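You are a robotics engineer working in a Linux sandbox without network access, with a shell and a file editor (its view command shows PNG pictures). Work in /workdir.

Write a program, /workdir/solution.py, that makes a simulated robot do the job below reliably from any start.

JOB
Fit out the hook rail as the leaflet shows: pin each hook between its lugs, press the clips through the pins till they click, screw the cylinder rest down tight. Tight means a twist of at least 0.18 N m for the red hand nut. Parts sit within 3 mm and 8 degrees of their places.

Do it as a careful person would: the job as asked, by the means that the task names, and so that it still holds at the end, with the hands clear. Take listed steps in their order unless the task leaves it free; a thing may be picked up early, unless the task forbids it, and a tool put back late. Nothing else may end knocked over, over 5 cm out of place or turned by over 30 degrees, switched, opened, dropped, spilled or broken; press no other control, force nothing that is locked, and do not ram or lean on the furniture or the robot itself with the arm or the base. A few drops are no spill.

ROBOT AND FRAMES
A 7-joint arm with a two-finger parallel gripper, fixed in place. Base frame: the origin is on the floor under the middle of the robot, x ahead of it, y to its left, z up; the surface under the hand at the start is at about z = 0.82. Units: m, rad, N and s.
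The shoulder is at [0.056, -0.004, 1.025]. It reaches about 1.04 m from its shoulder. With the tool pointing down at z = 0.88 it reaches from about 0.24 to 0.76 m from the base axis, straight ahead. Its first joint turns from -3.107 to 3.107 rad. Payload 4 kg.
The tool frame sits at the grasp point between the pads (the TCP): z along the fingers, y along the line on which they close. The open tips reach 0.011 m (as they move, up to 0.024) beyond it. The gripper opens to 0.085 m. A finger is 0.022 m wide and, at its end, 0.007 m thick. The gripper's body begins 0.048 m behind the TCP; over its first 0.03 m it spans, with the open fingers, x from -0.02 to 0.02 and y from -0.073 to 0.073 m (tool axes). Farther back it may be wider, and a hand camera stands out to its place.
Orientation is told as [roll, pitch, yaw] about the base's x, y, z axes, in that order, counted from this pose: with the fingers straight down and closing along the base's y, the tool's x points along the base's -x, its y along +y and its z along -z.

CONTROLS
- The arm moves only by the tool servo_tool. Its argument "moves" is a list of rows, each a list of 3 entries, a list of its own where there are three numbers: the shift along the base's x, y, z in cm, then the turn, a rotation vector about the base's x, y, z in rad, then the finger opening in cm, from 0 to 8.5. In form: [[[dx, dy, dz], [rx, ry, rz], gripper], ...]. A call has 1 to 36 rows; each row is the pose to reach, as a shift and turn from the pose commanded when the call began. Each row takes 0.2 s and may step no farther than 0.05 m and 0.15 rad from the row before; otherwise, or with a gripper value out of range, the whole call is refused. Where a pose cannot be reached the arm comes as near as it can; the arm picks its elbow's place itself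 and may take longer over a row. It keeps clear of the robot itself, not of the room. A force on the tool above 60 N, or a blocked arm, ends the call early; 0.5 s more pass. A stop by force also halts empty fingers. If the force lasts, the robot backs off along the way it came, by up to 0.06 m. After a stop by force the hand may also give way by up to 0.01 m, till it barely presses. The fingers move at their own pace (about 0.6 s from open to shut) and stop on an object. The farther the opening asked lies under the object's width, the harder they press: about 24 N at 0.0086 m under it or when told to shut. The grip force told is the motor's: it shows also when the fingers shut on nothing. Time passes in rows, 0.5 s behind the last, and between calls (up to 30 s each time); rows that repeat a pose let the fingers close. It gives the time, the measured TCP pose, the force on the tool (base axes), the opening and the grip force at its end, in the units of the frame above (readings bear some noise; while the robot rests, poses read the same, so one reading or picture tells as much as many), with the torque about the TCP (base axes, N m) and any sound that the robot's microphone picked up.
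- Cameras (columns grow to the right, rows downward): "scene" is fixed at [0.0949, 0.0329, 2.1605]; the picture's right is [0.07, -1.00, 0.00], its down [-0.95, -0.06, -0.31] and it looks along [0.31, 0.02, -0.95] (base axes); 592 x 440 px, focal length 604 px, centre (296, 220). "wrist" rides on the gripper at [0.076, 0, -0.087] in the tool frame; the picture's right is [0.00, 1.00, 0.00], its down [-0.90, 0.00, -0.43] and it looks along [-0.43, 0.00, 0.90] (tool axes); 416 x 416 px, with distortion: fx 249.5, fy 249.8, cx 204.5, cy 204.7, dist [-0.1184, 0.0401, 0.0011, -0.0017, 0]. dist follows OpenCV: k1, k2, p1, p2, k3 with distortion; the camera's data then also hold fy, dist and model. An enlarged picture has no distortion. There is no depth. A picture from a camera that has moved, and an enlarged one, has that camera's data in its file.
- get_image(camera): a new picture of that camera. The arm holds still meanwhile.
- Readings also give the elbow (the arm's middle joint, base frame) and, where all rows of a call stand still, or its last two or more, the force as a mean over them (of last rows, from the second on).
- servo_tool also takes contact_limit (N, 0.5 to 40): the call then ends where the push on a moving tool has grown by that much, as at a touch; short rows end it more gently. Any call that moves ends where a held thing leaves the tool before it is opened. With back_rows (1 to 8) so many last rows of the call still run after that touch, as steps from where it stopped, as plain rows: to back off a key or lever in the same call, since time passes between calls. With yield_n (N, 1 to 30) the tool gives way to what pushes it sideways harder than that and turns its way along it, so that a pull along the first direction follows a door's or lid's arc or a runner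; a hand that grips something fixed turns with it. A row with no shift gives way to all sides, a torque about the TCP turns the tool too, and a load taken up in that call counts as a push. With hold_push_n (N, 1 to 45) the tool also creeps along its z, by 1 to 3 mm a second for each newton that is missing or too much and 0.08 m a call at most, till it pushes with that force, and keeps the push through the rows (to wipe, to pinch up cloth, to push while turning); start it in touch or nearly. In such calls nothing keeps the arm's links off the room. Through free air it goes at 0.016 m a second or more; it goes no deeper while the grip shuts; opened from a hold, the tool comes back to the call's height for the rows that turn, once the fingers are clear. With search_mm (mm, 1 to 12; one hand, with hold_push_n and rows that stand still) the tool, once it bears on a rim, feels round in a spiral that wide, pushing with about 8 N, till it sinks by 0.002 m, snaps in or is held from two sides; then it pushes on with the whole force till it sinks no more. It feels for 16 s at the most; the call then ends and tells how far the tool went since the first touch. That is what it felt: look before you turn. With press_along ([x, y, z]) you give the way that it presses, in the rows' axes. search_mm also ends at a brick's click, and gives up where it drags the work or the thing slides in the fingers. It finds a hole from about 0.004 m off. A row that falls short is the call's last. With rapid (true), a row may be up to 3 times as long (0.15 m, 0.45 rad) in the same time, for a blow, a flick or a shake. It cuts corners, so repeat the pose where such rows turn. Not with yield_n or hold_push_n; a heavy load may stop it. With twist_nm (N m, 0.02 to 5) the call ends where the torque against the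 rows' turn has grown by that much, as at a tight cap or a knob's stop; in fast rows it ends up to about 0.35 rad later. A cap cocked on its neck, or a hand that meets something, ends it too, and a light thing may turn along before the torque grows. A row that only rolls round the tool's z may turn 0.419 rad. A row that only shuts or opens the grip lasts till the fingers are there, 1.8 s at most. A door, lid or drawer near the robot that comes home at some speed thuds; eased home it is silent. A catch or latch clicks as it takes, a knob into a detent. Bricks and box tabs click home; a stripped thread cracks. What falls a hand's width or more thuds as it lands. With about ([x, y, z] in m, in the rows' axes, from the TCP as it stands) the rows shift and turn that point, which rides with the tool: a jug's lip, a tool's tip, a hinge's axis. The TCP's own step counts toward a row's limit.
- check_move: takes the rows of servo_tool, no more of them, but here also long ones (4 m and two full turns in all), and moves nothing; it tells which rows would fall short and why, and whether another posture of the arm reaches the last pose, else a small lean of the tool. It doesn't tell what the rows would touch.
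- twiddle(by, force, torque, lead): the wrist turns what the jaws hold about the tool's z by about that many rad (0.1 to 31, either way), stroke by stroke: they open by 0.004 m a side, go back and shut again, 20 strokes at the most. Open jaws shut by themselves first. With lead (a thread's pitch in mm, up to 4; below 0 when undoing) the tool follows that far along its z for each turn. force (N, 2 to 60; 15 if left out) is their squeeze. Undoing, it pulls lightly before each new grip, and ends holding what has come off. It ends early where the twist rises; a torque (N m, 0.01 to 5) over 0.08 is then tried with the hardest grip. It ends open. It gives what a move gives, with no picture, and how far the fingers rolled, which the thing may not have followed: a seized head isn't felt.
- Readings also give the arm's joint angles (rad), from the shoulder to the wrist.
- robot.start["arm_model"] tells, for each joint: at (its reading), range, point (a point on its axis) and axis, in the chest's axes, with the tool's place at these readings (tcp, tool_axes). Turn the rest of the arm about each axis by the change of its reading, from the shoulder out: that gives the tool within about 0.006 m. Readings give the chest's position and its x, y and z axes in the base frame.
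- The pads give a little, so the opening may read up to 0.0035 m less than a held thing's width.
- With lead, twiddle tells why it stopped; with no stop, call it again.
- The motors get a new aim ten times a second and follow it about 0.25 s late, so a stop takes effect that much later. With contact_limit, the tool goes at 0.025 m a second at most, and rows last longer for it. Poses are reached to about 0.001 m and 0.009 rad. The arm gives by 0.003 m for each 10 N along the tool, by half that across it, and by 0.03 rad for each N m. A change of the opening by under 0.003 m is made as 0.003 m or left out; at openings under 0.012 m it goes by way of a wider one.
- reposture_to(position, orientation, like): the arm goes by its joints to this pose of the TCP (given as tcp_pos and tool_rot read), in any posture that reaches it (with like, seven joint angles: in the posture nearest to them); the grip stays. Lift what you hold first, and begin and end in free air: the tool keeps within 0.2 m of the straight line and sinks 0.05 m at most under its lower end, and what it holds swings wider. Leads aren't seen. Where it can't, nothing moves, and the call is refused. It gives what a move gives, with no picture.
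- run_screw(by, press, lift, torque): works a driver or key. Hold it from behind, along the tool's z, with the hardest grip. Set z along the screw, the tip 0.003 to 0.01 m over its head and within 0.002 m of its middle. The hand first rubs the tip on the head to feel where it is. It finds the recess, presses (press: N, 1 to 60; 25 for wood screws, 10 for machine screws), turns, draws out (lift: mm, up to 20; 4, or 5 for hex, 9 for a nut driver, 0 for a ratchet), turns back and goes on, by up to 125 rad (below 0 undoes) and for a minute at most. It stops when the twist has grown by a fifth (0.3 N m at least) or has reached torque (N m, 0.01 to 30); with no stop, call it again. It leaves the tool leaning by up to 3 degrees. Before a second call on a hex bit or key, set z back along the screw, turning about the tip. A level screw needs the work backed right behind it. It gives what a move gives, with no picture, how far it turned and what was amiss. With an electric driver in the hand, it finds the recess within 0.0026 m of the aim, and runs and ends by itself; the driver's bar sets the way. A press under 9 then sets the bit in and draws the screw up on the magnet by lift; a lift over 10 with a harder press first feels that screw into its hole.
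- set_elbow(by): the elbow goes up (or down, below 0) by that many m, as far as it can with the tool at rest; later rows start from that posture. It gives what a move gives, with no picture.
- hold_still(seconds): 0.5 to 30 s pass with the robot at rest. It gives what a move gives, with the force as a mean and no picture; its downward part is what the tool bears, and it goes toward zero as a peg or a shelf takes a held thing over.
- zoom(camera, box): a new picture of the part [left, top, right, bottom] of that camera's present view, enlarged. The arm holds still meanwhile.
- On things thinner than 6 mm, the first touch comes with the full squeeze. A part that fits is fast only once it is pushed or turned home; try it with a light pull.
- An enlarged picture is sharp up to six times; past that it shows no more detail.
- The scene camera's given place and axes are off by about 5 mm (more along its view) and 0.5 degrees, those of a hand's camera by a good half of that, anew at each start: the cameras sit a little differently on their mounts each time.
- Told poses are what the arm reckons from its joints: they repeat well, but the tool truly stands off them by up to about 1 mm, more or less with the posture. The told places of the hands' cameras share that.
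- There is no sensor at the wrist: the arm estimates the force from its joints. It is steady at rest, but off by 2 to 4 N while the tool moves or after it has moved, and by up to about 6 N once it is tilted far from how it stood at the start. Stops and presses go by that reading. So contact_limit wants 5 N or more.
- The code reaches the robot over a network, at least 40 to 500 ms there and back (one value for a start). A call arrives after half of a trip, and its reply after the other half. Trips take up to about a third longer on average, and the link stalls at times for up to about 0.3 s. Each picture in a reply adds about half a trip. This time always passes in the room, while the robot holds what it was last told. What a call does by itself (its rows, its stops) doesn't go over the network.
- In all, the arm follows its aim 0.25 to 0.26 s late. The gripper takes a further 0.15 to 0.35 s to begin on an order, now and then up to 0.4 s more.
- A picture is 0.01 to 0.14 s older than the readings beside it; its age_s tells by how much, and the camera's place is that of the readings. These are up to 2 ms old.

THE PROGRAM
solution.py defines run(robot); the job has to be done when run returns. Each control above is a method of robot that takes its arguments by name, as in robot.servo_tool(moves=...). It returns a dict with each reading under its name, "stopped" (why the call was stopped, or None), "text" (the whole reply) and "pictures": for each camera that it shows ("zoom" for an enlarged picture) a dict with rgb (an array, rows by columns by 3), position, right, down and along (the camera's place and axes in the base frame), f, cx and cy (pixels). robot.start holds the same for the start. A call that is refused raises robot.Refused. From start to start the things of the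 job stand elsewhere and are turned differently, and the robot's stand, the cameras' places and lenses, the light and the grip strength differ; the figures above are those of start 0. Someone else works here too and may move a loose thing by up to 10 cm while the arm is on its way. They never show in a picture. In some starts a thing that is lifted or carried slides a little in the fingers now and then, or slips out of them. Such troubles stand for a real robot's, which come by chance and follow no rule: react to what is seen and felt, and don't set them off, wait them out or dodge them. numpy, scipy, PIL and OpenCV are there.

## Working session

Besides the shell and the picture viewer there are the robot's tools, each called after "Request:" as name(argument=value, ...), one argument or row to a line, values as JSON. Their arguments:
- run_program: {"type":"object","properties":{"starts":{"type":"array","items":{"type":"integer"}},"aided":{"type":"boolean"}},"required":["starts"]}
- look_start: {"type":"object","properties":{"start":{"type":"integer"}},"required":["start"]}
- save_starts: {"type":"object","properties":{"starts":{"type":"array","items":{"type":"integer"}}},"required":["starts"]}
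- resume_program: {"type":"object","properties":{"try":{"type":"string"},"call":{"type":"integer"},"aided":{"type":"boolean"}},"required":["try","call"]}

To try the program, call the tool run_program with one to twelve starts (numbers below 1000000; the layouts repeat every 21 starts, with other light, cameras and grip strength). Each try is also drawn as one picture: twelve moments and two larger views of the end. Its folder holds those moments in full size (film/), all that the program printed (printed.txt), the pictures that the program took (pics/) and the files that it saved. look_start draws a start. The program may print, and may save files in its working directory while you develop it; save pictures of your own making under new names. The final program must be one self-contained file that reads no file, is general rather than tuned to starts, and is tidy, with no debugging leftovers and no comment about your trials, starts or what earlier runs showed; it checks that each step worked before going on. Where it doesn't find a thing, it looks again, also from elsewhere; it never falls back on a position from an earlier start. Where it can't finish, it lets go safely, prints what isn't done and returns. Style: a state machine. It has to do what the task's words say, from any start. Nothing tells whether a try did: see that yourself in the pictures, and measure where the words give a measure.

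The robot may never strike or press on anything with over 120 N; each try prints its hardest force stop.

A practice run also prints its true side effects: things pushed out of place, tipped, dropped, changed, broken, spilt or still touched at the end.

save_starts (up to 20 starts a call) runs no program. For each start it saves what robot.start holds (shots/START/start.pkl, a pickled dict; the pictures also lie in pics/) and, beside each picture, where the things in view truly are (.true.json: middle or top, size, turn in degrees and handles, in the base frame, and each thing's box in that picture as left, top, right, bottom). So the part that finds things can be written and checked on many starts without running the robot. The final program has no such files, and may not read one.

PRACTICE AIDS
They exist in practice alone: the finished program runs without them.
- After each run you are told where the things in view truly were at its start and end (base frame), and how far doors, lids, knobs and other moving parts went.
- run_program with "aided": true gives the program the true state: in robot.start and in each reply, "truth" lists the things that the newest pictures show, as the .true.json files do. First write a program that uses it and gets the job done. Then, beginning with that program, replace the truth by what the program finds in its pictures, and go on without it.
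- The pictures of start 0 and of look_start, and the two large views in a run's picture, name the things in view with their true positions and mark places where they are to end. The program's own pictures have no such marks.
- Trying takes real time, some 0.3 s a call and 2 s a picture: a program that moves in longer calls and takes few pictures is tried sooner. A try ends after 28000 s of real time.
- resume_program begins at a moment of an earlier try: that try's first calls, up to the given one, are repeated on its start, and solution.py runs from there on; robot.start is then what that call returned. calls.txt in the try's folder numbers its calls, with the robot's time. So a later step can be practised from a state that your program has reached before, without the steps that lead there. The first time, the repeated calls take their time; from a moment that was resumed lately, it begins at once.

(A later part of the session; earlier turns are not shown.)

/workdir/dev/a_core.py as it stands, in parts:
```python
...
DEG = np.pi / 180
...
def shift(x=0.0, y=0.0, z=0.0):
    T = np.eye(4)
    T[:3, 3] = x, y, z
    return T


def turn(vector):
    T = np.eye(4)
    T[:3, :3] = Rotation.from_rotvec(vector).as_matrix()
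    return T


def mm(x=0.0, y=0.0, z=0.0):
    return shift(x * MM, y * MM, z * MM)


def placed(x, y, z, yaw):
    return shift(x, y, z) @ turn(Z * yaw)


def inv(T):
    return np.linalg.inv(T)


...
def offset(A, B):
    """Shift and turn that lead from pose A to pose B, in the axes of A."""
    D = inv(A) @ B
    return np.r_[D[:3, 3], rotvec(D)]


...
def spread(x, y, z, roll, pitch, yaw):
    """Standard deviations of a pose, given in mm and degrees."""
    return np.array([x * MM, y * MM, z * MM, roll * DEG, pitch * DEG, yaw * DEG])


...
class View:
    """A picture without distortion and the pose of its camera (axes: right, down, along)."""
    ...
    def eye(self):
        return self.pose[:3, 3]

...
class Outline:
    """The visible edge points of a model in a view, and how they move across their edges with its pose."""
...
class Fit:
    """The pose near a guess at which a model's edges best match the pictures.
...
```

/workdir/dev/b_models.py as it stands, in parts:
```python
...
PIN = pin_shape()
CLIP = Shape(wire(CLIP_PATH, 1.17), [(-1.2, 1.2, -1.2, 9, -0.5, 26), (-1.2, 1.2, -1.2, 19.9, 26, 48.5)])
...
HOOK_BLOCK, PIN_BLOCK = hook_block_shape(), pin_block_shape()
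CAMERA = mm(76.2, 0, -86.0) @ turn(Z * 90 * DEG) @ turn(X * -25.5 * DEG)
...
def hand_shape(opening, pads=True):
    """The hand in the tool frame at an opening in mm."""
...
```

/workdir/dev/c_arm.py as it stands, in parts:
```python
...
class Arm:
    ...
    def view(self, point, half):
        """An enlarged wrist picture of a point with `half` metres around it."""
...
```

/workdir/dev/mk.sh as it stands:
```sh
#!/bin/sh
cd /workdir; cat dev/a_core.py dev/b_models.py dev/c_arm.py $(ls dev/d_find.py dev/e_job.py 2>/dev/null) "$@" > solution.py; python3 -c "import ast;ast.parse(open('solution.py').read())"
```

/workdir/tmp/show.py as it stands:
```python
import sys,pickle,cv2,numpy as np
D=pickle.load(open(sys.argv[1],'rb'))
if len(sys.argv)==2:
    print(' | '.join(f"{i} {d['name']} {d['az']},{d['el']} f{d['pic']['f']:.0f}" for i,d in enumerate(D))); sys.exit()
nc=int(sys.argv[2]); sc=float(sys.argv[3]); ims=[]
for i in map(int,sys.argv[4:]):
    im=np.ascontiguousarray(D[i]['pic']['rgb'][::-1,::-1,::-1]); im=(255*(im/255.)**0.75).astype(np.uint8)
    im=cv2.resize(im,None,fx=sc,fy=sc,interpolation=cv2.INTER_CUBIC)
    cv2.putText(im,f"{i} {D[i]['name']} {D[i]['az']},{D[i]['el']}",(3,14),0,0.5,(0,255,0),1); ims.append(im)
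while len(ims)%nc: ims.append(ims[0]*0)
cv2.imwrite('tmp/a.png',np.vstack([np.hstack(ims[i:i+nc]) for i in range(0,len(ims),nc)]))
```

View /workdir/tmp/a.png

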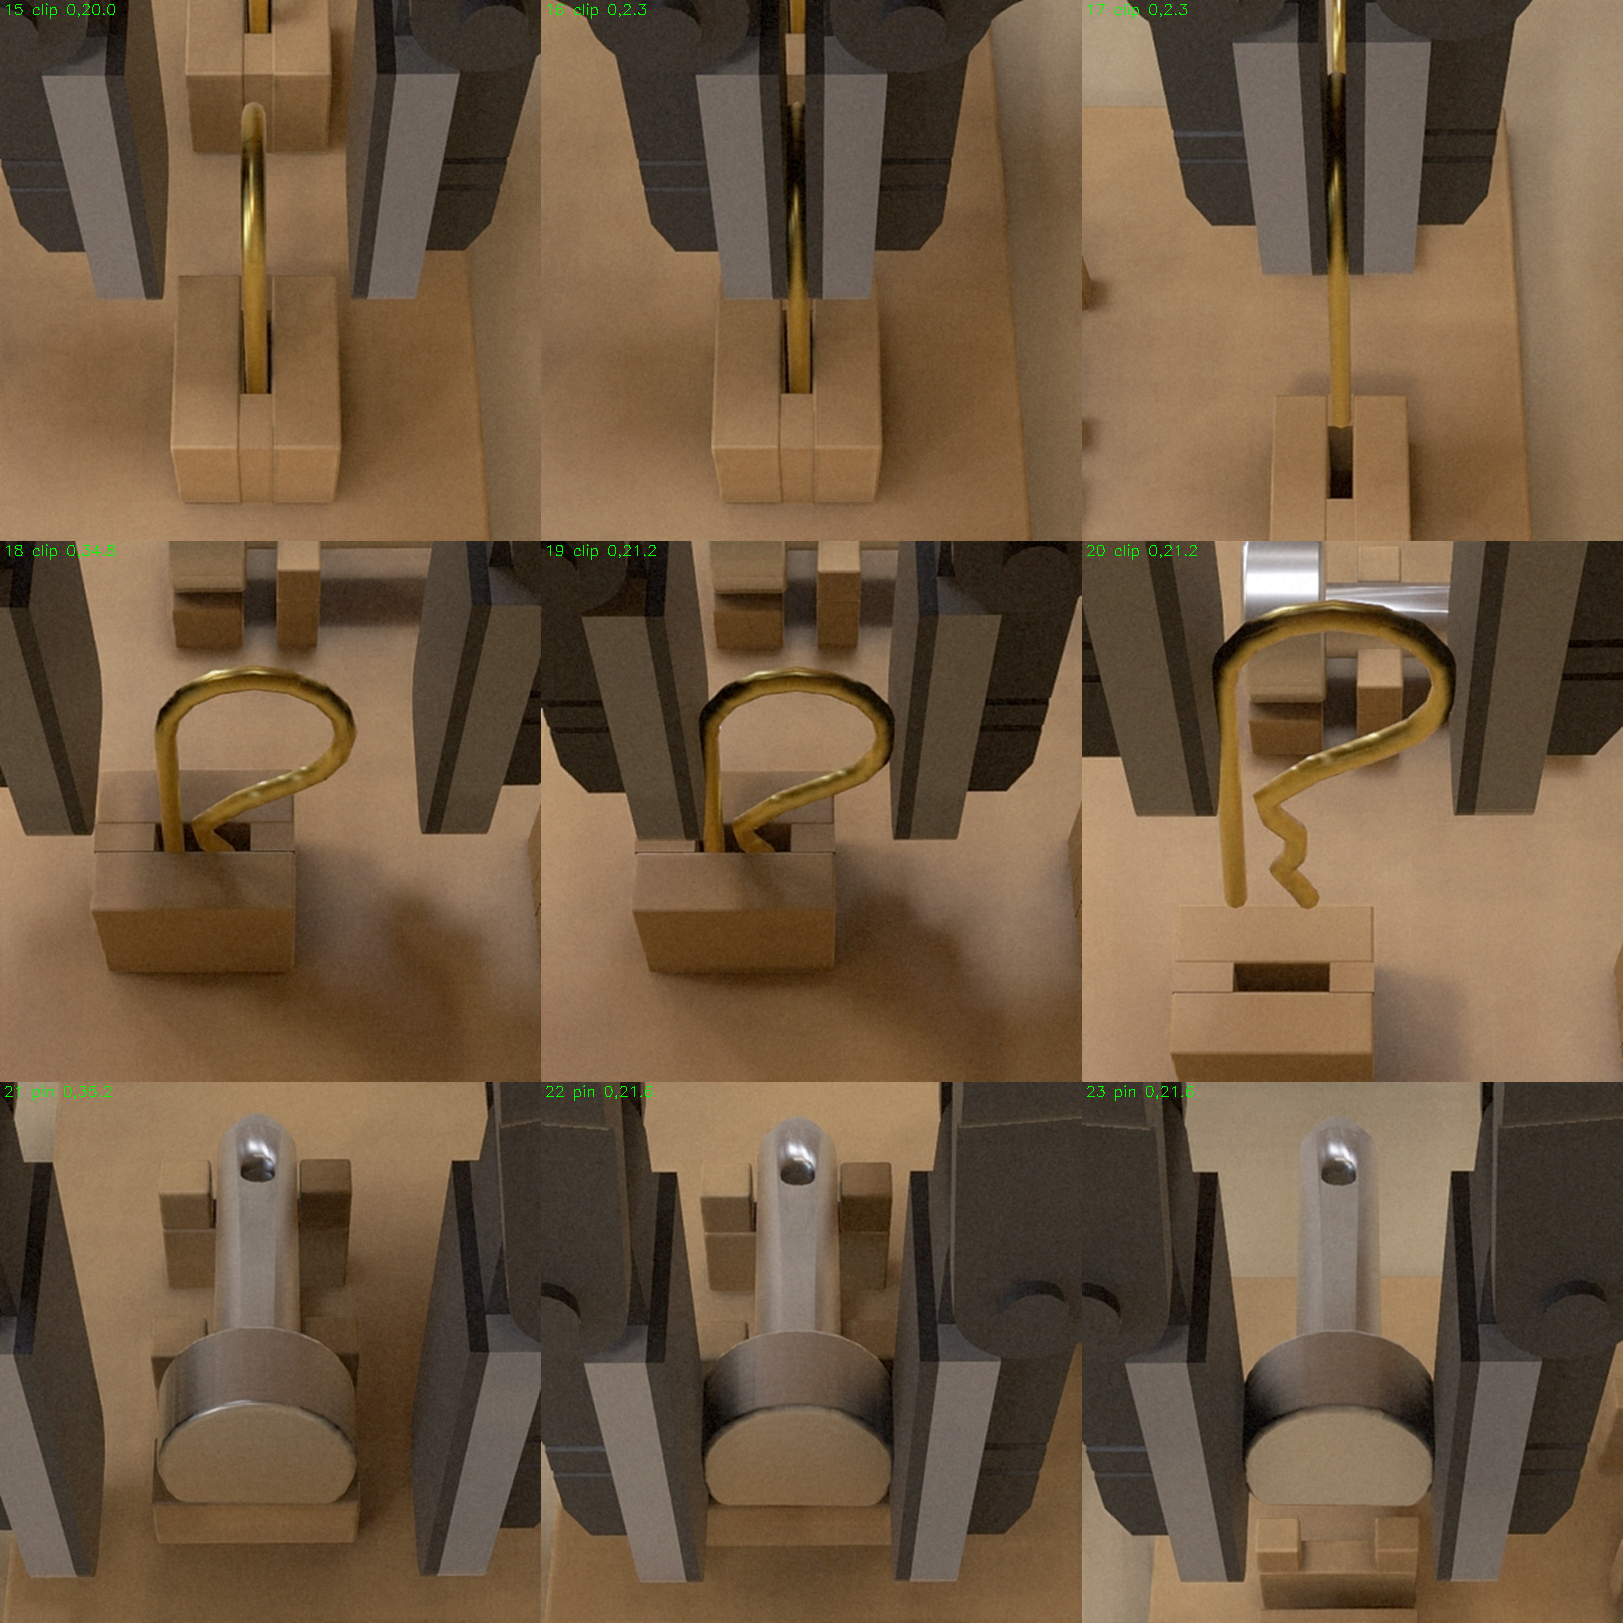

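```bash
cd /workdir && cat > dev/tools.py <<'E'
import pickle,glob,json,os,sys,time
for f in ('a_core','b_models','c_arm','d_find','e_job'):
    if os.path.exists(f'/workdir/dev/{f}.py'): exec(compile(open(f'/workdir/dev/{f}.py').read(),f,'exec'))
np.set_printoptions(precision=2,suppress=True,linewidth=170)
U=spread(1,1,1,1,1,1)
def revive(d):
    v=View.__new__(View); v.__dict__.update(d)
    v.tone=np.log(cv2.GaussianBlur(v.rgb.astype(np.float32),(0,0),0.9)+25)
    v.occluders=[(hand_shape(round(v.opening)).model,v.tool)] if hasattr(v,'tool') else []
    return v
def draw(view,objs,sc=1.3,label='',flip=True,gamma=0.75,gap=3.0):
    im=cv2.resize((255*(view.rgb/255.)**gamma).astype(np.uint8),None,fx=sc,fy=sc,interpolation=cv2.INTER_CUBIC)
    cols=[(0,255,0),(255,0,255),(0,255,255),(255,0,0),(0,0,255),(255,255,0)]
    for k,(m,T) in enumerate(objs):
        o=Outline(view,m,T,[x for j,x in enumerate(objs) if j!=k],gap=gap)
        for p in (o.pixels+.5)*sc-.5: cv2.circle(im,tuple(int(round(x*16)) for x in p),int(8*max(sc*.7,1)),cols[k%6],-1,cv2.LINE_AA,4)
    if flip: im=np.ascontiguousarray(im[::-1,::-1])
    cv2.putText(im,label,(3,14),0,0.5,(0,255,0),1)
    return im
def sheet(ims,nc,name='/workdir/tmp/a.png'):
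    ims=list(ims)
    while len(ims)%nc: ims.append(ims[0]*0)
    cv2.imwrite(name,np.vstack([np.hstack(ims[i:i+nc]) for i in range(0,len(ims),nc)])[...,::-1])
def fmt(T): return np.r_[T[:3,3]*1000,Rotation.from_matrix(T[:3,:3]).as_euler('xyz',degrees=True)]
E
cat > tmp/t1.py <<'E'
exec(open('dev/tools.py').read())
mount=pickle.load(open('tmp/ba.pkl','rb'))[0] if 0 else None
d=pickle.load(open('runs/008_start0/data.pkl','rb')); mount=d['mount']; print(offset(np.eye(4),mount)/U)
D=pickle.load(open('tmp/d1.pkl','rb'))
def V(i):
    v=View(D[i]['pic'],mount); v.tool=v.told@inv(CAMERA); v.opening=D[i]['w']*1000; v.occluders=[(hand_shape(round(v.opening)).model,v.tool)]; return v
ims=[]
C=placed(.5955,-.2571,.8275,-85.27*DEG)
for i,dz in ((18,0),(20,.04)):
    v=V(i); f=Fit([v],CLIP.model,shift(z=dz)@C,spread(1.5,1.5,1.5,3,3,3)); print(i,f.quality,f.count,fmt(f.pose),fmt(inv(v.tool)@f.pose))
    ims.append(draw(v,[(CLIP.model,f.pose),(hand_shape(round(v.opening)).model,v.tool)],2))
Pn=placed(.5934,-.1474,.8414,4.6*DEG)
for i,dz in ((21,0),(23,.04)):
    v=V(i); f=Fit([v],PIN.model,shift(z=dz)@Pn,spread(1.5,1.5,1.5,3,3,3)); print(i,f.quality,f.count,fmt(f.pose),fmt(inv(v.tool)@f.pose))
    ims.append(draw(v,[(PIN.model,f.pose)],2))
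sheet(ims,2)
E
python3 tmp/t1.py
```

```text
[-1.64 -1.38 -3.49 -0.21  0.06  0.21]
18 0.5437728762626648 413 [ 595.06 -256.74  828.76   -2.21    1.78  -85.83] [ -0.52  10.76  53.23 177.91  -1.88   0.71]
20 0.6382676362991333 497 [ 594.98 -258.53  867.36   -2.43    0.59  -84.8 ] [  0.44  10.98  53.51 177.66  -0.7   -0.3 ]
21 0.6152817010879517 355 [ 593.28 -147.77  843.73    0.87    1.16    4.27] [ -11.35    0.16   17.41 -179.05   -1.05 -179.73]
23 0.5648998022079468 331 [ 594.22 -148.13  883.44    1.59    0.64    4.75] [ -12.21    0.07   18.86 -178.3    -0.57  179.8 ]
```

View /workdir/tmp/a.png

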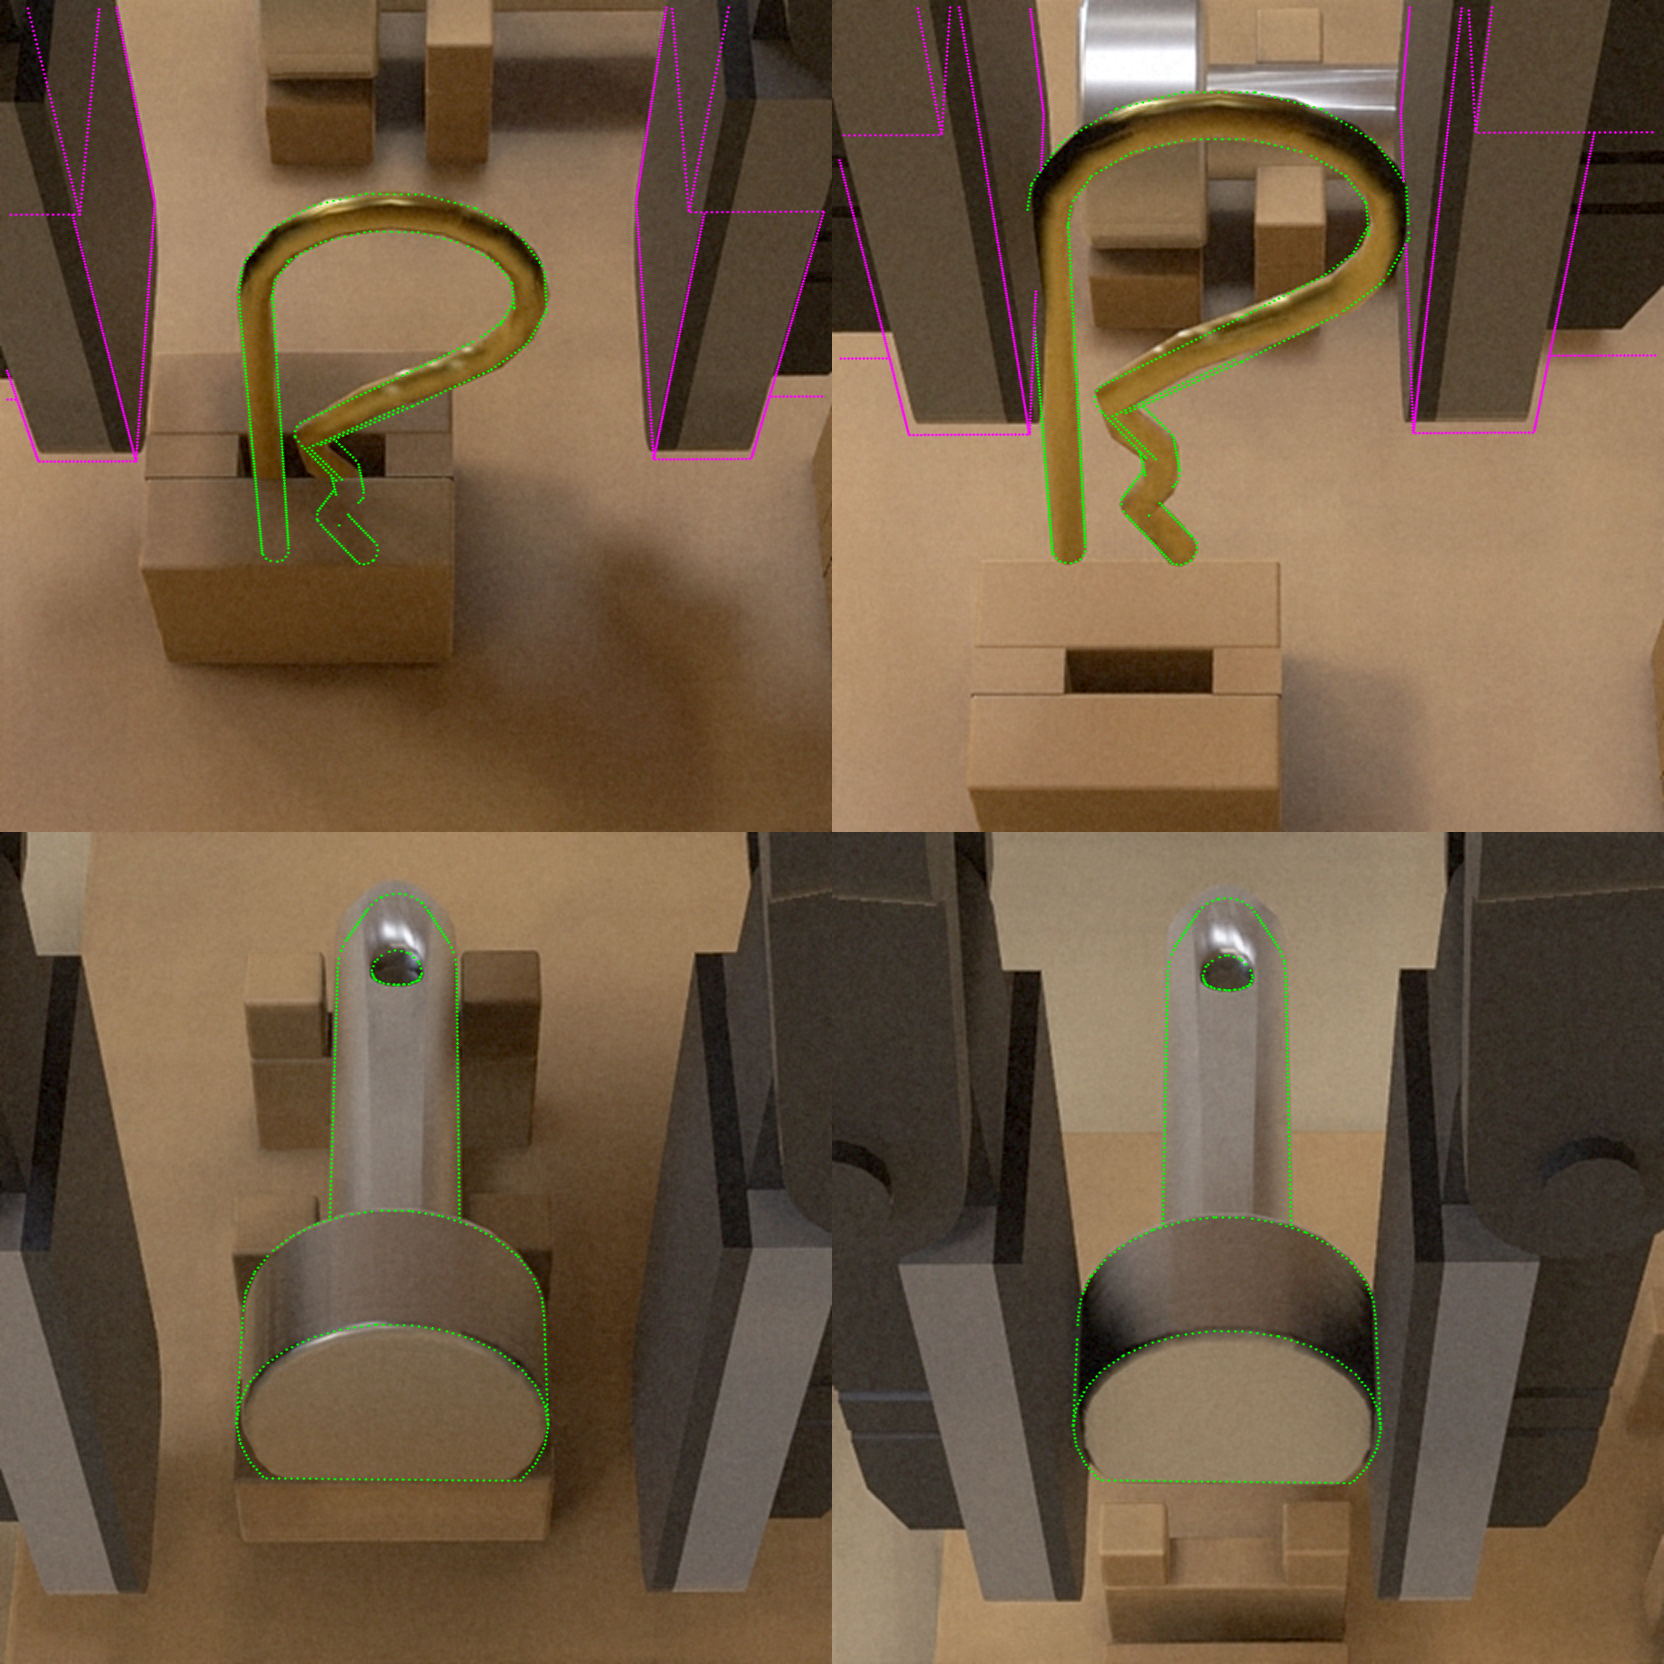

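```bash
cd /workdir && python3 tmp/show.py tmp/d0.pkl && cat > tmp/t2.py <<'E'
exec(open('dev/tools.py').read())
d=pickle.load(open('runs/008_start0/data.pkl','rb')); mount=d['mount']
D=pickle.load(open('tmp/d0.pkl','rb'))
def V(i):
    v=View(D[i]['pic'],mount); v.tool=v.told@inv(CAMERA); v.opening=85; v.occluders=[(hand_shape(85).model,v.tool)]; return v
idx=[i for i,x in enumerate(D) if x['name']=='pin']
vs=[V(i) for i in idx]
Pn=placed(.5934,-.1474,.8414,4.6*DEG)
B=Pn@mm(21,0,-21.4)@turn(-Z*np.pi/2)
fb=Fit(vs,PIN_BLOCK.model,B,spread(2,2,1,.2,.2,2),others=[(PIN.model,Pn)]); print(fb.quality,fmt(fb.pose))
B=Pn@mm(21,-55,-21.4)@turn(-Z*np.pi/2)
fb=Fit(vs,PIN_BLOCK.model,B,spread(2,2,1,.2,.2,2),others=[(PIN.model,Pn)]); print(fb.quality,fmt(fb.pose))
f=Fit(vs,PIN.model,Pn,spread(1,1,1,3,3,3),others=[(PIN_BLOCK.model,fb.pose)]); print(f.quality,fmt(f.pose),fmt(inv(fb.pose)@f.pose))
sheet([draw(v,[(PIN.model,f.pose),(PIN_BLOCK.model,fb.pose)],1.3,str(i),gap=5) for i,v in zip(idx,vs)][:9],3)
E
python3 tmp/t2.py
```

```text
0 lugL 180,90 f1365 | 1 lugL 180,90 f570 | 2 lugL 0,55 f1368 | 3 lugL 0,55 f570 | 4 lugL 0,20 f1372 | 5 lugL 0,20 f572 | 6 lugL 70,35 f1370 | 7 lugL 70,35 f572 | 8 lugL 90,30 f1372 | 9 lugL 90,30 f572 | 10 lugL 180,65 f1378 | 11 lugL 180,65 f575 | 12 stud 180,90 f1167 | 13 stud 0,55 f1172 | 14 stud 0,20 f1167 | 15 stud -60,35 f1166 | 16 stud 60,35 f1168 | 17 lugR 180,90 f1373 | 18 lugR 180,90 f573 | 19 lugR 0,55 f1372 | 20 lugR 0,55 f572 | 21 lugR 0,20 f1370 | 22 lugR 0,20 f572 | 23 lugR -90,35 f1363 | 24 lugR -90,35 f569 | 25 lugR 70,35 f1370 | 26 lugR 70,35 f572 | 27 pin 185,90 f1168 | 28 pin 185,90 f350 | 29 pin 5,50 f1168 | 30 pin 5,50 f350 | 31 pin 5,20 f1168 | 32 pin 5,20 f349 | 33 pin -85,30 f1170 | 34 pin -85,30 f350 | 35 pin 50,25 f1167 | 36 pin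 50,25 f350 | 37 clip 5,45 f1462 | 38 clip 5,15 f1460 | 39 clip 50,25 f1468 | 40 hook 238,90 f890 | 41 hook 238,90 f1036 | 42 hook 238,90 f534 | 43 hook 58,45 f887 | 44 hook 58,45 f1162 | 45 hook 58,45 f554 | 46 hook 58,15 f886 | 47 hook 58,15 f1244 | 48 hook 58,15 f558 | 49 hook -32,45 f888 | 50 hook -32,45 f982 | 51 hook -32,45 f511 | 52 hook -32,15 f889 | 53 hook -32,15 f969 | 54 hook -32,15 f490 | 55 hook 148,60 f888 | 56 hook 148,60 f985 | 57 hook 148,60 f517 | 58 hook 15,30 f888 | 59 hook 15,30 f1148 | 60 hook 15,30 f544 | 61 rest 238,90 f632 | 62 rest 58,45 f631 | 63 rest -32,50 f630 | 64 rest -32,25 f629 | 65 rest 148,70 f630 | 66 nut 180,90 f1483 | 67 nut 0,50 f1483 | 68 nut -60,20 f1483
0.3215109705924988 [ 614.89 -145.24  820.69    0.58    0.1   -85.16]
0.4574321210384369 [ 619.29 -200.06  820.83    0.38    0.08  -85.34]
0.5006239414215088 [ 594.13 -147.09  843.37    1.09    0.2     5.14] [-54.87 -20.62  22.6    1.01   0.57  90.48]
```

View /workdir/tmp/a.png

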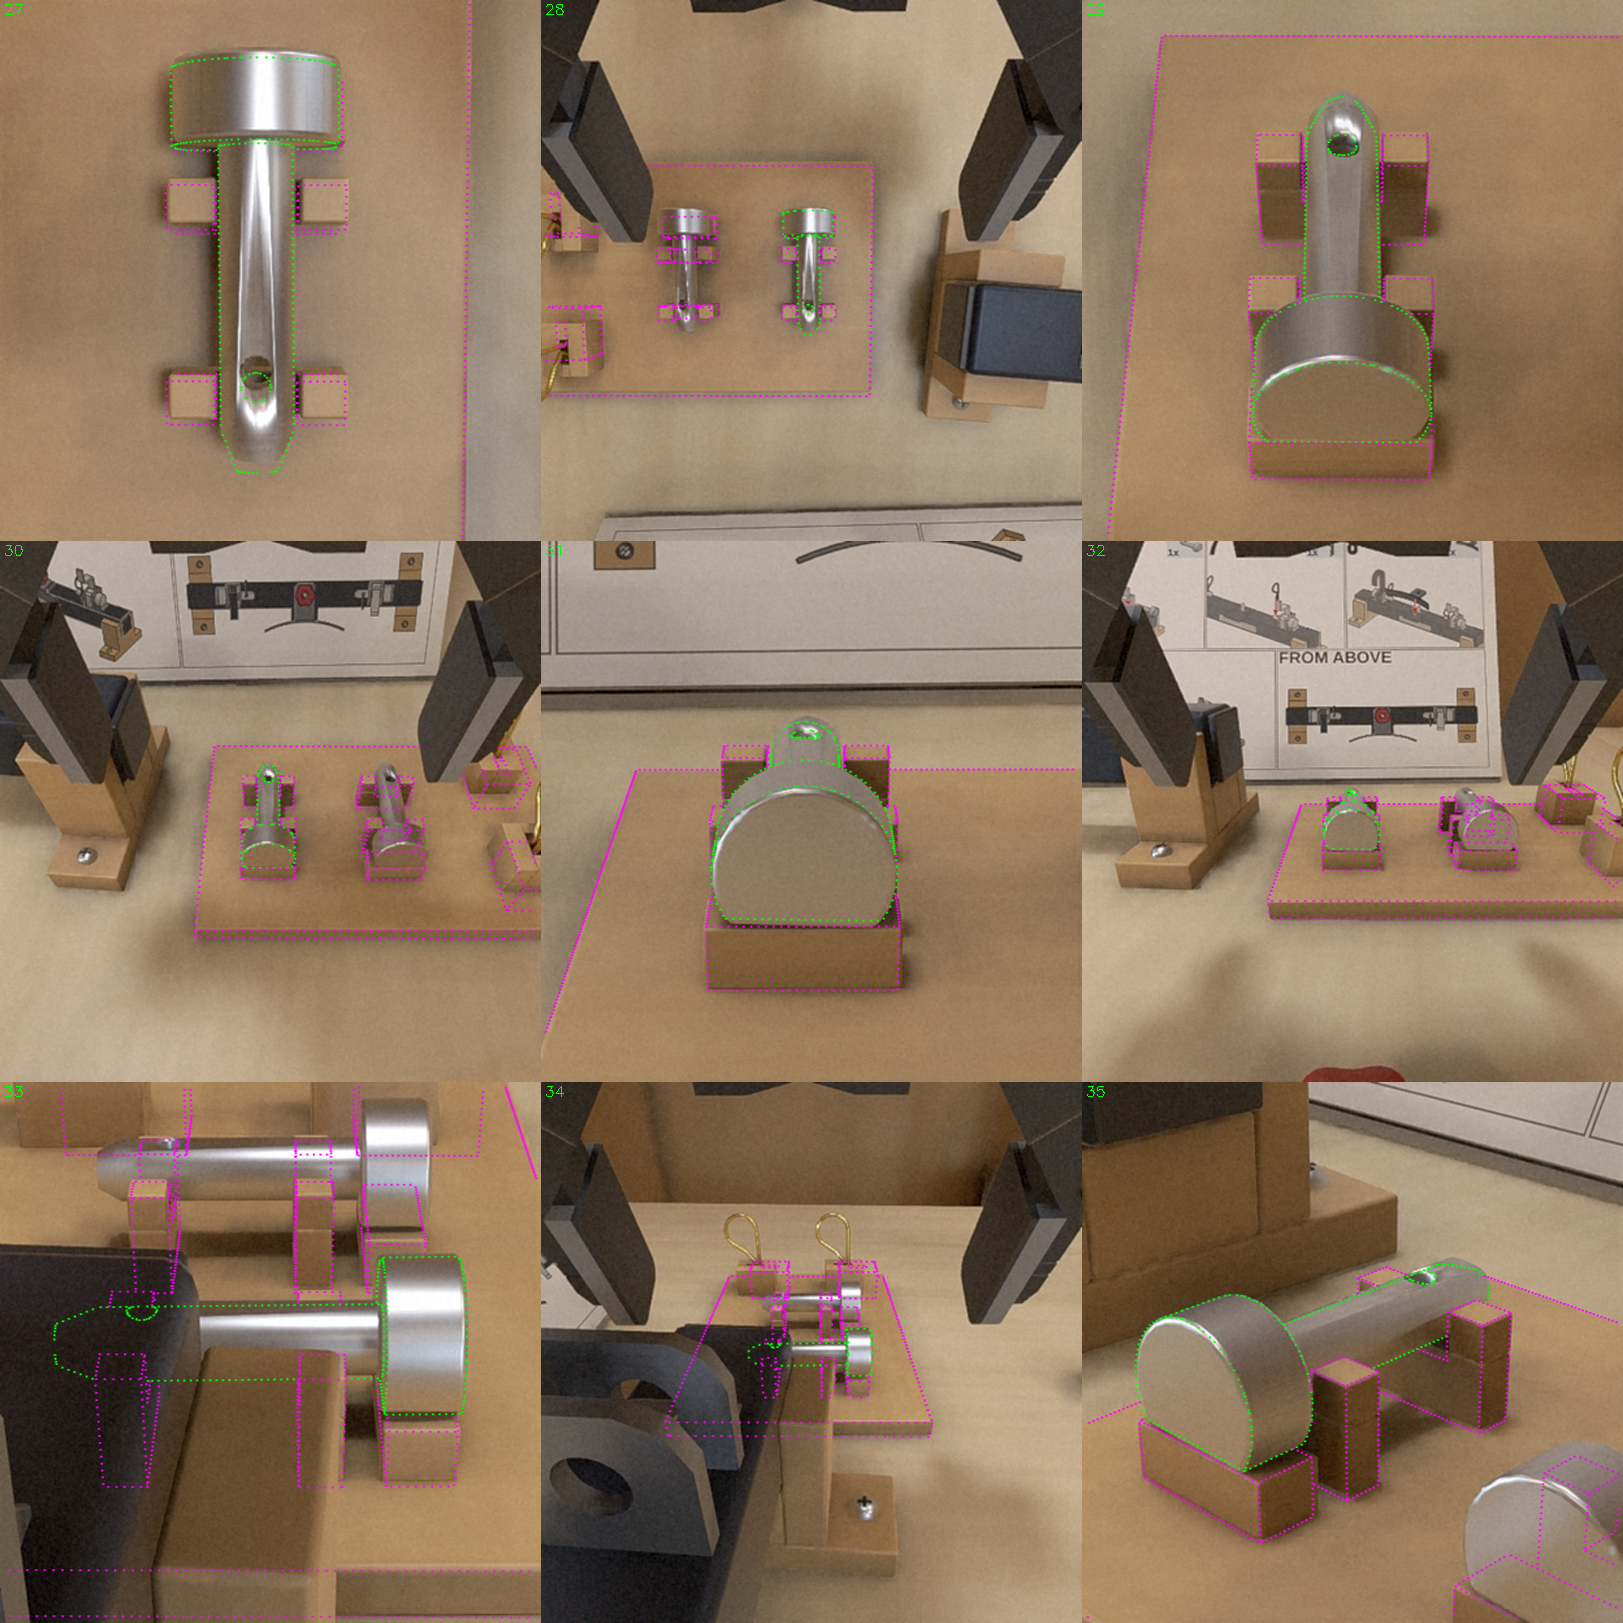

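```bash
cd /workdir && cat dev/ba.py && cat dev/calib.py | head -80 && cat dev/ba2.py
```

```text
exec(open('dev/calib.py').read().split("if __name__")[0])
import os
def edge_index(m,local):
    d=m.b-m.a; L=(d*d).sum(1)
    t=np.clip((local@d.T-(m.a*d).sum(1))/L,0,1)
    e=((local[:,None]-m.a[None]-t[...,None]*d[None])**2).sum(2); i=e.argmin(1)
    return i,t[np.arange(len(i)),i]
def bundle(views,groups,OBJ,PAR,osig,use,sched,mount=np.eye(4),psig=1.0,fixed=(),gs=(.4,.03),ms=(4,.5)):
    ng=max(groups)+1; G=[np.eye(4) for _ in range(ng)]
    kinds=sorted({k for k,_ in OBJ}); pidx={}; n=7+6*ng+6*len(OBJ)
    for k in kinds:
        for q in PAR[k]:
            if (k,q) not in fixed and k not in fixed: pidx[k,q]=n; n+=1
    P0={k:dict(PAR[k]) for k in kinds}; O0=[T.copy() for _,T in OBJ]; fs=0; f0=[v.f for v in views]
    for sig in sched:
        M={k:Model(FN[k](PAR[k])) for k in kinds}; dM={}
        for k,q in pidx:
            p=P(PAR[k]); p[q]+=0.05; m=Model(FN[k](p))
            dM[k,q]=((m.a-M[k].a)/0.05,(m.b-M[k].b)/0.05) if m.a.shape==M[k].a.shape else (M[k].a*0,M[k].a*0)
        H=np.zeros((n,n)); g=np.zeros(n); stat={}
        for vi,v in enumerate(views):
            v.pose=v.told@mount@G[groups[vi]]; v.f=f0[vi]*(1+fs)
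            objs=[(M[k],T) for k,T in OBJ]
            for oi,(k,T) in enumerate(OBJ):
                if not use(vi,oi): continue
                o=Outline(v,M[k],T,[x for j,x in enumerate(objs) if j!=oi and use(vi,j)])
                if len(o)<5: continue
                s=max(sig*MM/o.scale,0.8); st,plc=o.peaks(int(3*s)+1)
                w=st*np.exp(-.5*(plc/s)**2); b=w.argmax(1); r=plc[np.arange(len(o)),b]; w=w.max(1)/(1+(r/s)**2)
                stat.setdefault(k,[]).append((w.sum(),(w*r*r).sum(),len(o)))
                J=np.zeros((len(o),n)); gc=o.gradient@v.pose[:3,:3]; q=(o.points-v.eye)@v.pose[:3,:3]
                Jc=-np.c_[gc,np.cross(q,gc)]; J[:,:6]=Jc; J[:,7+6*groups[vi]:13+6*groups[vi]]=Jc
                J[:,6]=((o.pixels-v.centre)*o.normal).sum(1)
                J[:,7+6*ng+6*oi:13+6*ng+6*oi]=o.jacobian
                i,t=edge_index(M[k],o.local)
                for q_ in PAR[k]:
                    if (k,q_) in pidx: da,db=dM[k,q_]; J[:,pidx[k,q_]]=((da[i]*(1-t[:,None])+db[i]*t[:,None])*o.jacobian[:,:3]).sum(1)
                w=w/(s*s*6); H+=J.T@(J*w[:,None]); g+=J.T@(w*r)
        S=np.r_[spread(*[ms[0]]*3,*[ms[1]]*3),1e-5,np.tile(spread(*[gs[0]]*3,*[gs[1]]*3),ng),np.concatenate(osig),np.full(len(pidx),psig)]
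        x=np.r_[offset(np.eye(4),mount),fs,np.concatenate([offset(np.eye(4),A) for A in G]),np.concatenate([offset(a,b[1]) for a,b in zip(O0,OBJ)]),[PAR[k][q]-P0[k][q] for k,q in pidx]]
        d=np.linalg.solve(H+np.diag(S**-2.),g-x/S**2)
        mount=mount@nudge(d[:6]); fs+=d[6]; G=[A@nudge(d[7+6*j:13+6*j]) for j,A in enumerate(G)]
        for oi in range(len(OBJ)): OBJ[oi][1]=OBJ[oi][1]@nudge(d[7+6*ng+6*oi:13+6*ng+6*oi])
        for (k,q),j in pidx.items(): PAR[k][q]+=d[j]
    print(sig,{k:(round(sum(a for a,b,c in s)/sum(c for a,b,c in s),2),round((sum(b for a,b,c in s)/sum(a for a,b,c in s))**.5,2)) for k,s in stat.items()})
    U=spread(1,1,1,1,1,1); C=np.sqrt(np.diag(np.linalg.inv(H+np.diag(S**-2.))))
    print('mount',offset(np.eye(4),mount)/U,'fs',fs,'group std',np.std([offset(np.eye(4),A)/U for A in G],0))
    for k,T in OBJ: print(k,T[:3,3]*1000,Rotation.from_matrix(T[:3,:3]).as_euler('xyz',degrees=True))
    for k in kinds:
        if k not in fixed: print(k,' '.join(f"{q}={x:.2f}"+('?' if (k,q) in pidx and C[pidx[k,q]]>.3 else '') for q,x in PAR[k].items()))
    for vi,v in enumerate(views): v.pose=v.told@mount@G[groups[vi]]
    return mount,G
if __name__=='__main__':
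    D=pickle.load(open('tmp/d0.pkl','rb')); views=[View(d['pic']) for d in D]
    keys=[(d['name'],d['az'],d['el']) for d in D]; uk=list(dict.fromkeys(keys)); groups=[uk.index(k) for k in keys]
    rel=dict(lugL=['rail'],lugR=['rail'],stud=['rail'],pin=['pin','pblock','clip'],clip=['clip','pblock','pin'],hook=['cyl','hose','hblock'],rest=['rest'],nut=['nut'])
    flat=spread(3,3,.3,.01,.01,2); osig=[flat if k in('rail','hblock','pblock','rest','nut') else spread(3,3,3,2,2,2) for k,_ in OBJ]
    mount,G=bundle(views,groups,OBJ,PAR,osig,lambda vi,oi:OBJ[oi][0] in rel[D[vi]['name']],[1.5,1.5,1.2,1,1,.8,.7,.6,.5,.4,.3,.3,.2,.2,.15,.15],fixed=[('rail','sy'),('hblock','y')])
    pickle.dump((mount,G,OBJ,{k:dict(v) for k,v in PAR.items()},[v.pose for v in views]),open('tmp/ba.pkl','wb'))
    objs=[(Model(FN[k](PAR[k])),T) for k,T in OBJ]
    sheet([draw(views[i],objs)[::-1,::-1] for i in (6,7,14,33,35,39,47,61)],4)
import sys,pickle; sys.path.insert(0,'dev')
exec(open('dev/a_core.py').read())
np.set_printoptions(precision=2,suppress=True,linewidth=170)
class P(dict):
    __getattr__=dict.__getitem__
def rail(p):
    f=[]
    plate=[(p.ly0,p.rt),(p.ly1,p.rt),(p.ly1,p.lt),(p.lc1,p.lt),(p.lc2y,p.lc2z),(p.ly0,p.lc3)]
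    hole=[arc(p.hy,p.hz,p.hr)]
    for m in (0,1):
        g=prism(plate,0,p.lx-p.lg-p.lw,p.lx-p.lg,hole)+prism(plate,0,p.lx+p.lg,p.lx+p.lg+p.lw,hole)
        g+=box(p.lx-p.lg,p.lx+p.lg,p.bw,p.ly1,p.rt,p.lt-0.01)
        x=p.lx+p.lg+p.lw
        g+=prism([(p.rt,x),(p.kz,x),(p.kz,p.kx),(p.rt,p.kt)],1,p.ky0,p.ky1)
        g+=box(p.rib0,p.rib1,p.riby0,p.riby1,p.rt,p.ribz)
        g+=box(p.fx0,p.fx1,-p.fy,p.fy,0,p.fz)+box(p.cx0,p.cx1,-p.cy1,-p.cy0,p.fz,p.cz)+box(p.cx0,p.cx1,p.cy0,p.cy1,p.fz,p.cz)
        f+=moved(g,mirror=m)
    f+=prism(arc(p.rw-p.rr,p.rt-p.rr,p.rr,0,90,4)+arc(p.rr-p.rw,p.rt-p.rr,p.rr,90,180,4)+arc(p.rr-p.rw,p.rb+p.rr,p.rr,180,270,4)+arc(p.rw-p.rr,p.rb+p.rr,p.rr,270,360,4),0,-p.rl,p.rl)+box(-p.sx,p.sx,p.sy0,p.sy1,p.sz0,p.sz1)
    f+=lathe([(p.rt,p.sr),(p.st-p.sc,p.sr),(p.st,p.sr2)],2,(0,p.sy))
    return f
def eye(p): return [(p.sy1,p.et),(p.ew-p.ec,p.et),(p.ew,p.et-p.ec),(p.ew,-p.eb),(-p.ew,-p.eb),(-p.ew,p.et-p.ec),(p.ec-p.ew,p.et),(p.sy0,p.et)]
def cyl(p):
    c=(p.sy1+p.jy)/2; r=(p.sy1-p.jy)/2; t=p.sy1-p.sy0
    o=eye(p)+arc(c,p.jz,r-t,0,180,9)+[(p.jy+t,p.je),(p.jy,p.je)]+arc(c,p.jz,r,180,0,9)
    return prism(o,0,-p.w,p.w,[arc(0,0,p.hr)])
def hose(p):
    t=p.sy1-p.sy0
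    o=eye(p)+arc(p.sy0-p.r1,p.z0-p.r1,p.r1,0,90,4)+arc(p.jy+t+p.r2,p.z0+t+p.r2,p.r2+t,270,180,4)+[(p.jy,p.top),(p.jy+t,p.top)]+arc(p.jy+t+p.r2,p.z0+t+p.r2,p.r2,180,270,4)+arc(p.sy0-p.r1,p.z0-p.r1,p.r1+t,90,0,4)
    return prism(o,0,-p.w,p.w,[arc(0,0,p.hr)])
def hblock(p):
    f=box(-p.l,p.l,-p.w,p.w,0,p.h)
    for s in (-1,1): f+=moved(prism(rectangle(-p.ox,p.ox,-p.oy,p.oy),2,p.h,p.ph,[rectangle(-p.ix,p.ix,-p.iy,p.iy)]),s*p.d,p.y)
    return f
def pin(p):
    a=np.degrees(np.arcsin(p.flat/p.R))
    f=prism(arc(0,0,p.R,-a,180+a,22),0,-p.hl,0)+lathe([(0,p.r),(p.tx,p.r),(p.L,p.tr)],0)
    ring=np.array(arc(p.hx,0,p.hr,n=12)); top=np.c_[ring,np.sqrt(p.r**2-ring[:,1]**2)+0.05]
    return f+skin([top-[0,0,0.02],top])
def pblock(p):
    f=box(-p.l,p.l,-p.w,p.w,0,p.h)
    for x in (p.x1,p.x2):
        g=box(-p.bw,p.bw,p.b0,p.b1,p.h,p.bz)
        for y in (p.y1,p.y2): g+=prism([(p.h,-p.uo),(p.uz,-p.uo),(p.uz,-p.ui),(p.ub,-p.ui),(p.ub,p.ui),(p.uz,p.ui),(p.uz,p.uo),(p.h,p.uo)],1,y-p.ut,y+p.ut)
        f+=moved(g,x)
    for y in (p.sy1,p.sy2): f+=moved(prism(rectangle(-p.ox,p.ox,-p.oy,p.oy),2,p.h,p.ph,[rectangle(-p.ix,p.ix,-p.iy,p.iy)]),p.sx,y)
    return f
def clip(p):
    return wire([(0,0),(0,p.cz)]+arc(p.R,p.cz,p.R,165,p.a,11)+[(p.ny,p.nz),(p.ny,p.nz-3)],p.r)
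def rest(p):
    o=[(-p.w,p.y0),(p.w,p.y0),(p.w,p.y1-p.c),(p.w-p.c,p.y1),(p.c-p.w,p.y1),(-p.w,p.y1-p.c)]
    return prism(o,2,0,p.t,[arc(0,0,p.hr)])+prism(arc(0,p.by-p.R,p.R,90-p.a,90+p.a,17)+arc(0,p.by-p.R,p.R-p.bt,90+p.a,90-p.a,17),2,0,p.h)
def nut(p):
    t=np.arange(48)*2*np.pi/48
    ring=lambda d,z: np.c_[(p.r-d+p.a*np.cos(6*t))*np.cos(t),(p.r-d+p.a*np.cos(6*t))*np.sin(t),np.full(48,z)]
    return skin([ring(p.e,p.z0),ring(p.e*.3,p.z0+p.e*.3),ring(0,p.z0+p.e),ring(0,p.h-p.e),ring(p.e*.3,p.h-p.e*.3),ring(p.e,p.h)])+lathe([(0,p.br),(p.z0,p.br)],2)+prism(arc(0,0,p.ir),2,p.h,p.h+.05,[arc(0,0,p.hr)])
PAR=dict(
 rail=P(ly0=-14,ly1=15,rt=66,lt=92,lc1=-7,lc2y=-12,lc2z=89.5,lc3=85,hy=-1,hz=79.5,hr=6,lx=105,lg=6.7,lw=4,bw=12,kz=72,kx=124,kt=131,ky0=-10,ky1=10,rib0=15.5,rib1=19,riby0=-13,riby1=14,ribz=69,fx0=135,fx1=165,fy=45,fz=12,cx0=137,cx1=163,cy0=15.5,cy1=27,cz=60,rl=168,rr=2,rw=15,rb=36,sx=20,sy0=-35,sy1=-15,sz0=63,sz1=66,sr=4,st=84,sc=1,sr2=3,sy=0),
 cyl=P(sy0=1,sy1=5.3,et=14.3,ew=12.6,ec=4,eb=14,jy=-30.5,jz=59,je=43.5,w=6,hr=5.5),
 hose=P(sy0=1,sy1=5,et=14.3,ew=12.6,ec=4,eb=14,jy=-27.5,r1=5,r2=5,z0=34,top=61,w=6,hr=5.5),
 hblock=P(l=65,w=32,h=8,ox=14,oy=19.6,ph=18,ix=7,iy=13.6,d=33,y=0),
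 pin=P(R=11,flat=6,hl=10,r=5,tx=38,L=43,tr=3,hx=31,hr=2),
 pblock=P(l=85,w=55,h=8,x1=-55,x2=0,bw=11,b0=-31,b1=-22,bz=16,y1=-13,y2=12,uo=12,ui=5.5,uz=24,ub=17,ut=3,sx=55,sy1=-31,sy2=25,ox=10,oy=13,ph=25,ix=2,iy=7),
 clip=P(cz=38,R=9,a=-40,ny=3.5,nz=20,r=1.2),
 rest=P(w=15,y0=-32,y1=15,c=4,t=3,hr=4.3,by=-32,R=150,a=23.5,bt=2.6,h=16),
 nut=P(r=14,a=1,e=1.5,z0=8,h=20,br=8,ir=5.5,hr=4.3))
FN=dict(rail=rail,cyl=cyl,hose=hose,hblock=hblock,pin=pin,pblock=pblock,clip=clip,rest=rest,nut=nut)
def pl(x,y,z,yaw): return placed(x,y,z,yaw*DEG)
OBJ=[['rail',pl(.6262,.0847,.82,-90)],['cyl',pl(.533,.349,.842,-122)@mm(0,8.7,0)],['hose',pl(.533,.349,.842,-122)@mm(-66,8.7,0)],['hblock',pl(.533,.349,.82,-122)@mm(-32,9.5,0)],
 ['pin',pl(.609,-.145,.842,5)@mm(-16.5,-1,0)],['pin',pl(.614,-.2,.842,5)@mm(-16.5,-1,0)],['pblock',pl(.618,-.199,.82,-85)],['clip',pl(.605,-.256,.828,-85)@mm(0,-9.7,0)],['rest',pl(.454,.074,.82,58)@mm(-1,15,0)],['nut',pl(.466,-.159,.82,-23)]]
def draw(view,objs,sc=1.0,lines=False):
    im=(255*(view.rgb[:,:,::-1]/255.)**0.75).astype(np.uint8); im=cv2.resize(im,None,fx=sc,fy=sc,interpolation=cv2.INTER_CUBIC)
    for k,(m,T) in enumerate(objs):
        if np.linalg.norm(apply(T,m.centre)-view.eye)>0.6: continue
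        o=Outline(view,m,T,[x for j,x in enumerate(objs) if j!=k],gap=4)
        for u in o.pixels: cv2.circle(im,tuple(np.round(((u+.5)*sc-.5)*8).astype(int)),4,(0,255,0) if k%2==0 else (255,255,0),-1,cv2.LINE_AA,3)
    return im
def sheet(ims,nc,out='tmp/a.png'):
    ims=list(ims)
    while len(ims)%nc: ims.append(ims[0]*0)
    cv2.imwrite(out,np.vstack([np.hstack(ims[i:i+nc]) for i in range(0,len(ims),nc)]))
exec(open('dev/ba.py').read().split("\nif __name__")[0])
mount,G,OBJ0,PAR0,_=pickle.load(open('tmp/ba.pkl','rb'))
D=pickle.load(open('tmp/d1.pkl','rb'))
R0=np.diag([-1.,1,-1])
def tool(d):
    T=shift(*d['tcp']); T[:3,:3]=Rotation.from_euler('xyz',d['rot']).as_matrix()@R0; return T
V=[View(d['pic'],mount) for d in D]
C=[inv(tool(D[i]))@V[i].pose for i in list(range(8))+list(range(15,26))]
Cm=shift(*np.mean([c[:3,3] for c in C],0)); Cm[:3,:3]=Rotation.from_matrix([c[:3,:3] for c in C]).mean().as_matrix()
print(Cm[:3,3]*1000,np.std([c[:3,3] for c in C],0)*1000,Rotation.from_matrix(Cm[:3,:3]).as_euler('ZYX',degrees=True)); print(Cm[:3,:3])
def onp(i,ax,val,pts,sc=0.9):
    v=V[i]; v.pose=Cm; out=[]
    for u,w in pts:
        d=v.ray([415-(u%374+.5)/sc+.5,415-(w%374+.5)/sc+.5]); c=v.eye*1000; out.append(c+d*(val-c[ax])/d[ax])
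    return np.array(out)
print(onp(7,0,11,[(868,179),(974,179),(885,346),(966,346)]))
print(onp(4,0,11,[(445,185),(485,185),(473,299),(507,299)]))
print(onp(0,0,11,[(62,224),(82,224)]))
print(onp(20,0,0,[(854,622),(847,470),(865,437),(922,424),(978,437),(999,468),(985,500),(930,524),(874,553),(893,573),(896,586),(885,600),(904,621)]))
def pads(p):
    f=[]
    for s in (-1,1):
        a,b,c,d=[s*(p.w/2+k) for k in (0,p.t0,p.t1,p.t2)]
        f+=box(-p.x,p.x,min(a,b),max(a,b),p.tip-p.l,p.tip)+box(-p.x,p.x,min(b,c),max(b,c),p.tip-p.l,p.tip+1e-2)
    return f
FN['pads']=pads
for i in range(8):
    w=D[i]['w']*1000; v=View(D[i]['pic']); v.told=Cm; tip=11+13*np.sqrt(1-(w/85.2)**2.)*(1-.3*w/85)
    PAR['pads']=P(w=w,t0=1.2,t1=6.5,t2=14,x=11,tip=tip,l=37.5); O=[['pads',np.eye(4)]]
    import io,contextlib
    with contextlib.redirect_stdout(io.StringIO()): bundle([v],[0],O,PAR,[spread(1e-3,.5,1e-3,1e-3,1e-3,1e-3)],lambda a,b:True,[1.5,1,1,.7,.5,.3,.2,.15,.1],gs=(1e-4,1e-4),ms=(1e-4,1e-4),psig=3)
    print(round(w,1),round(O[0][1][1,3]*1000,2),{k:round(float(x),2) for k,x in PAR['pads'].items()})
```

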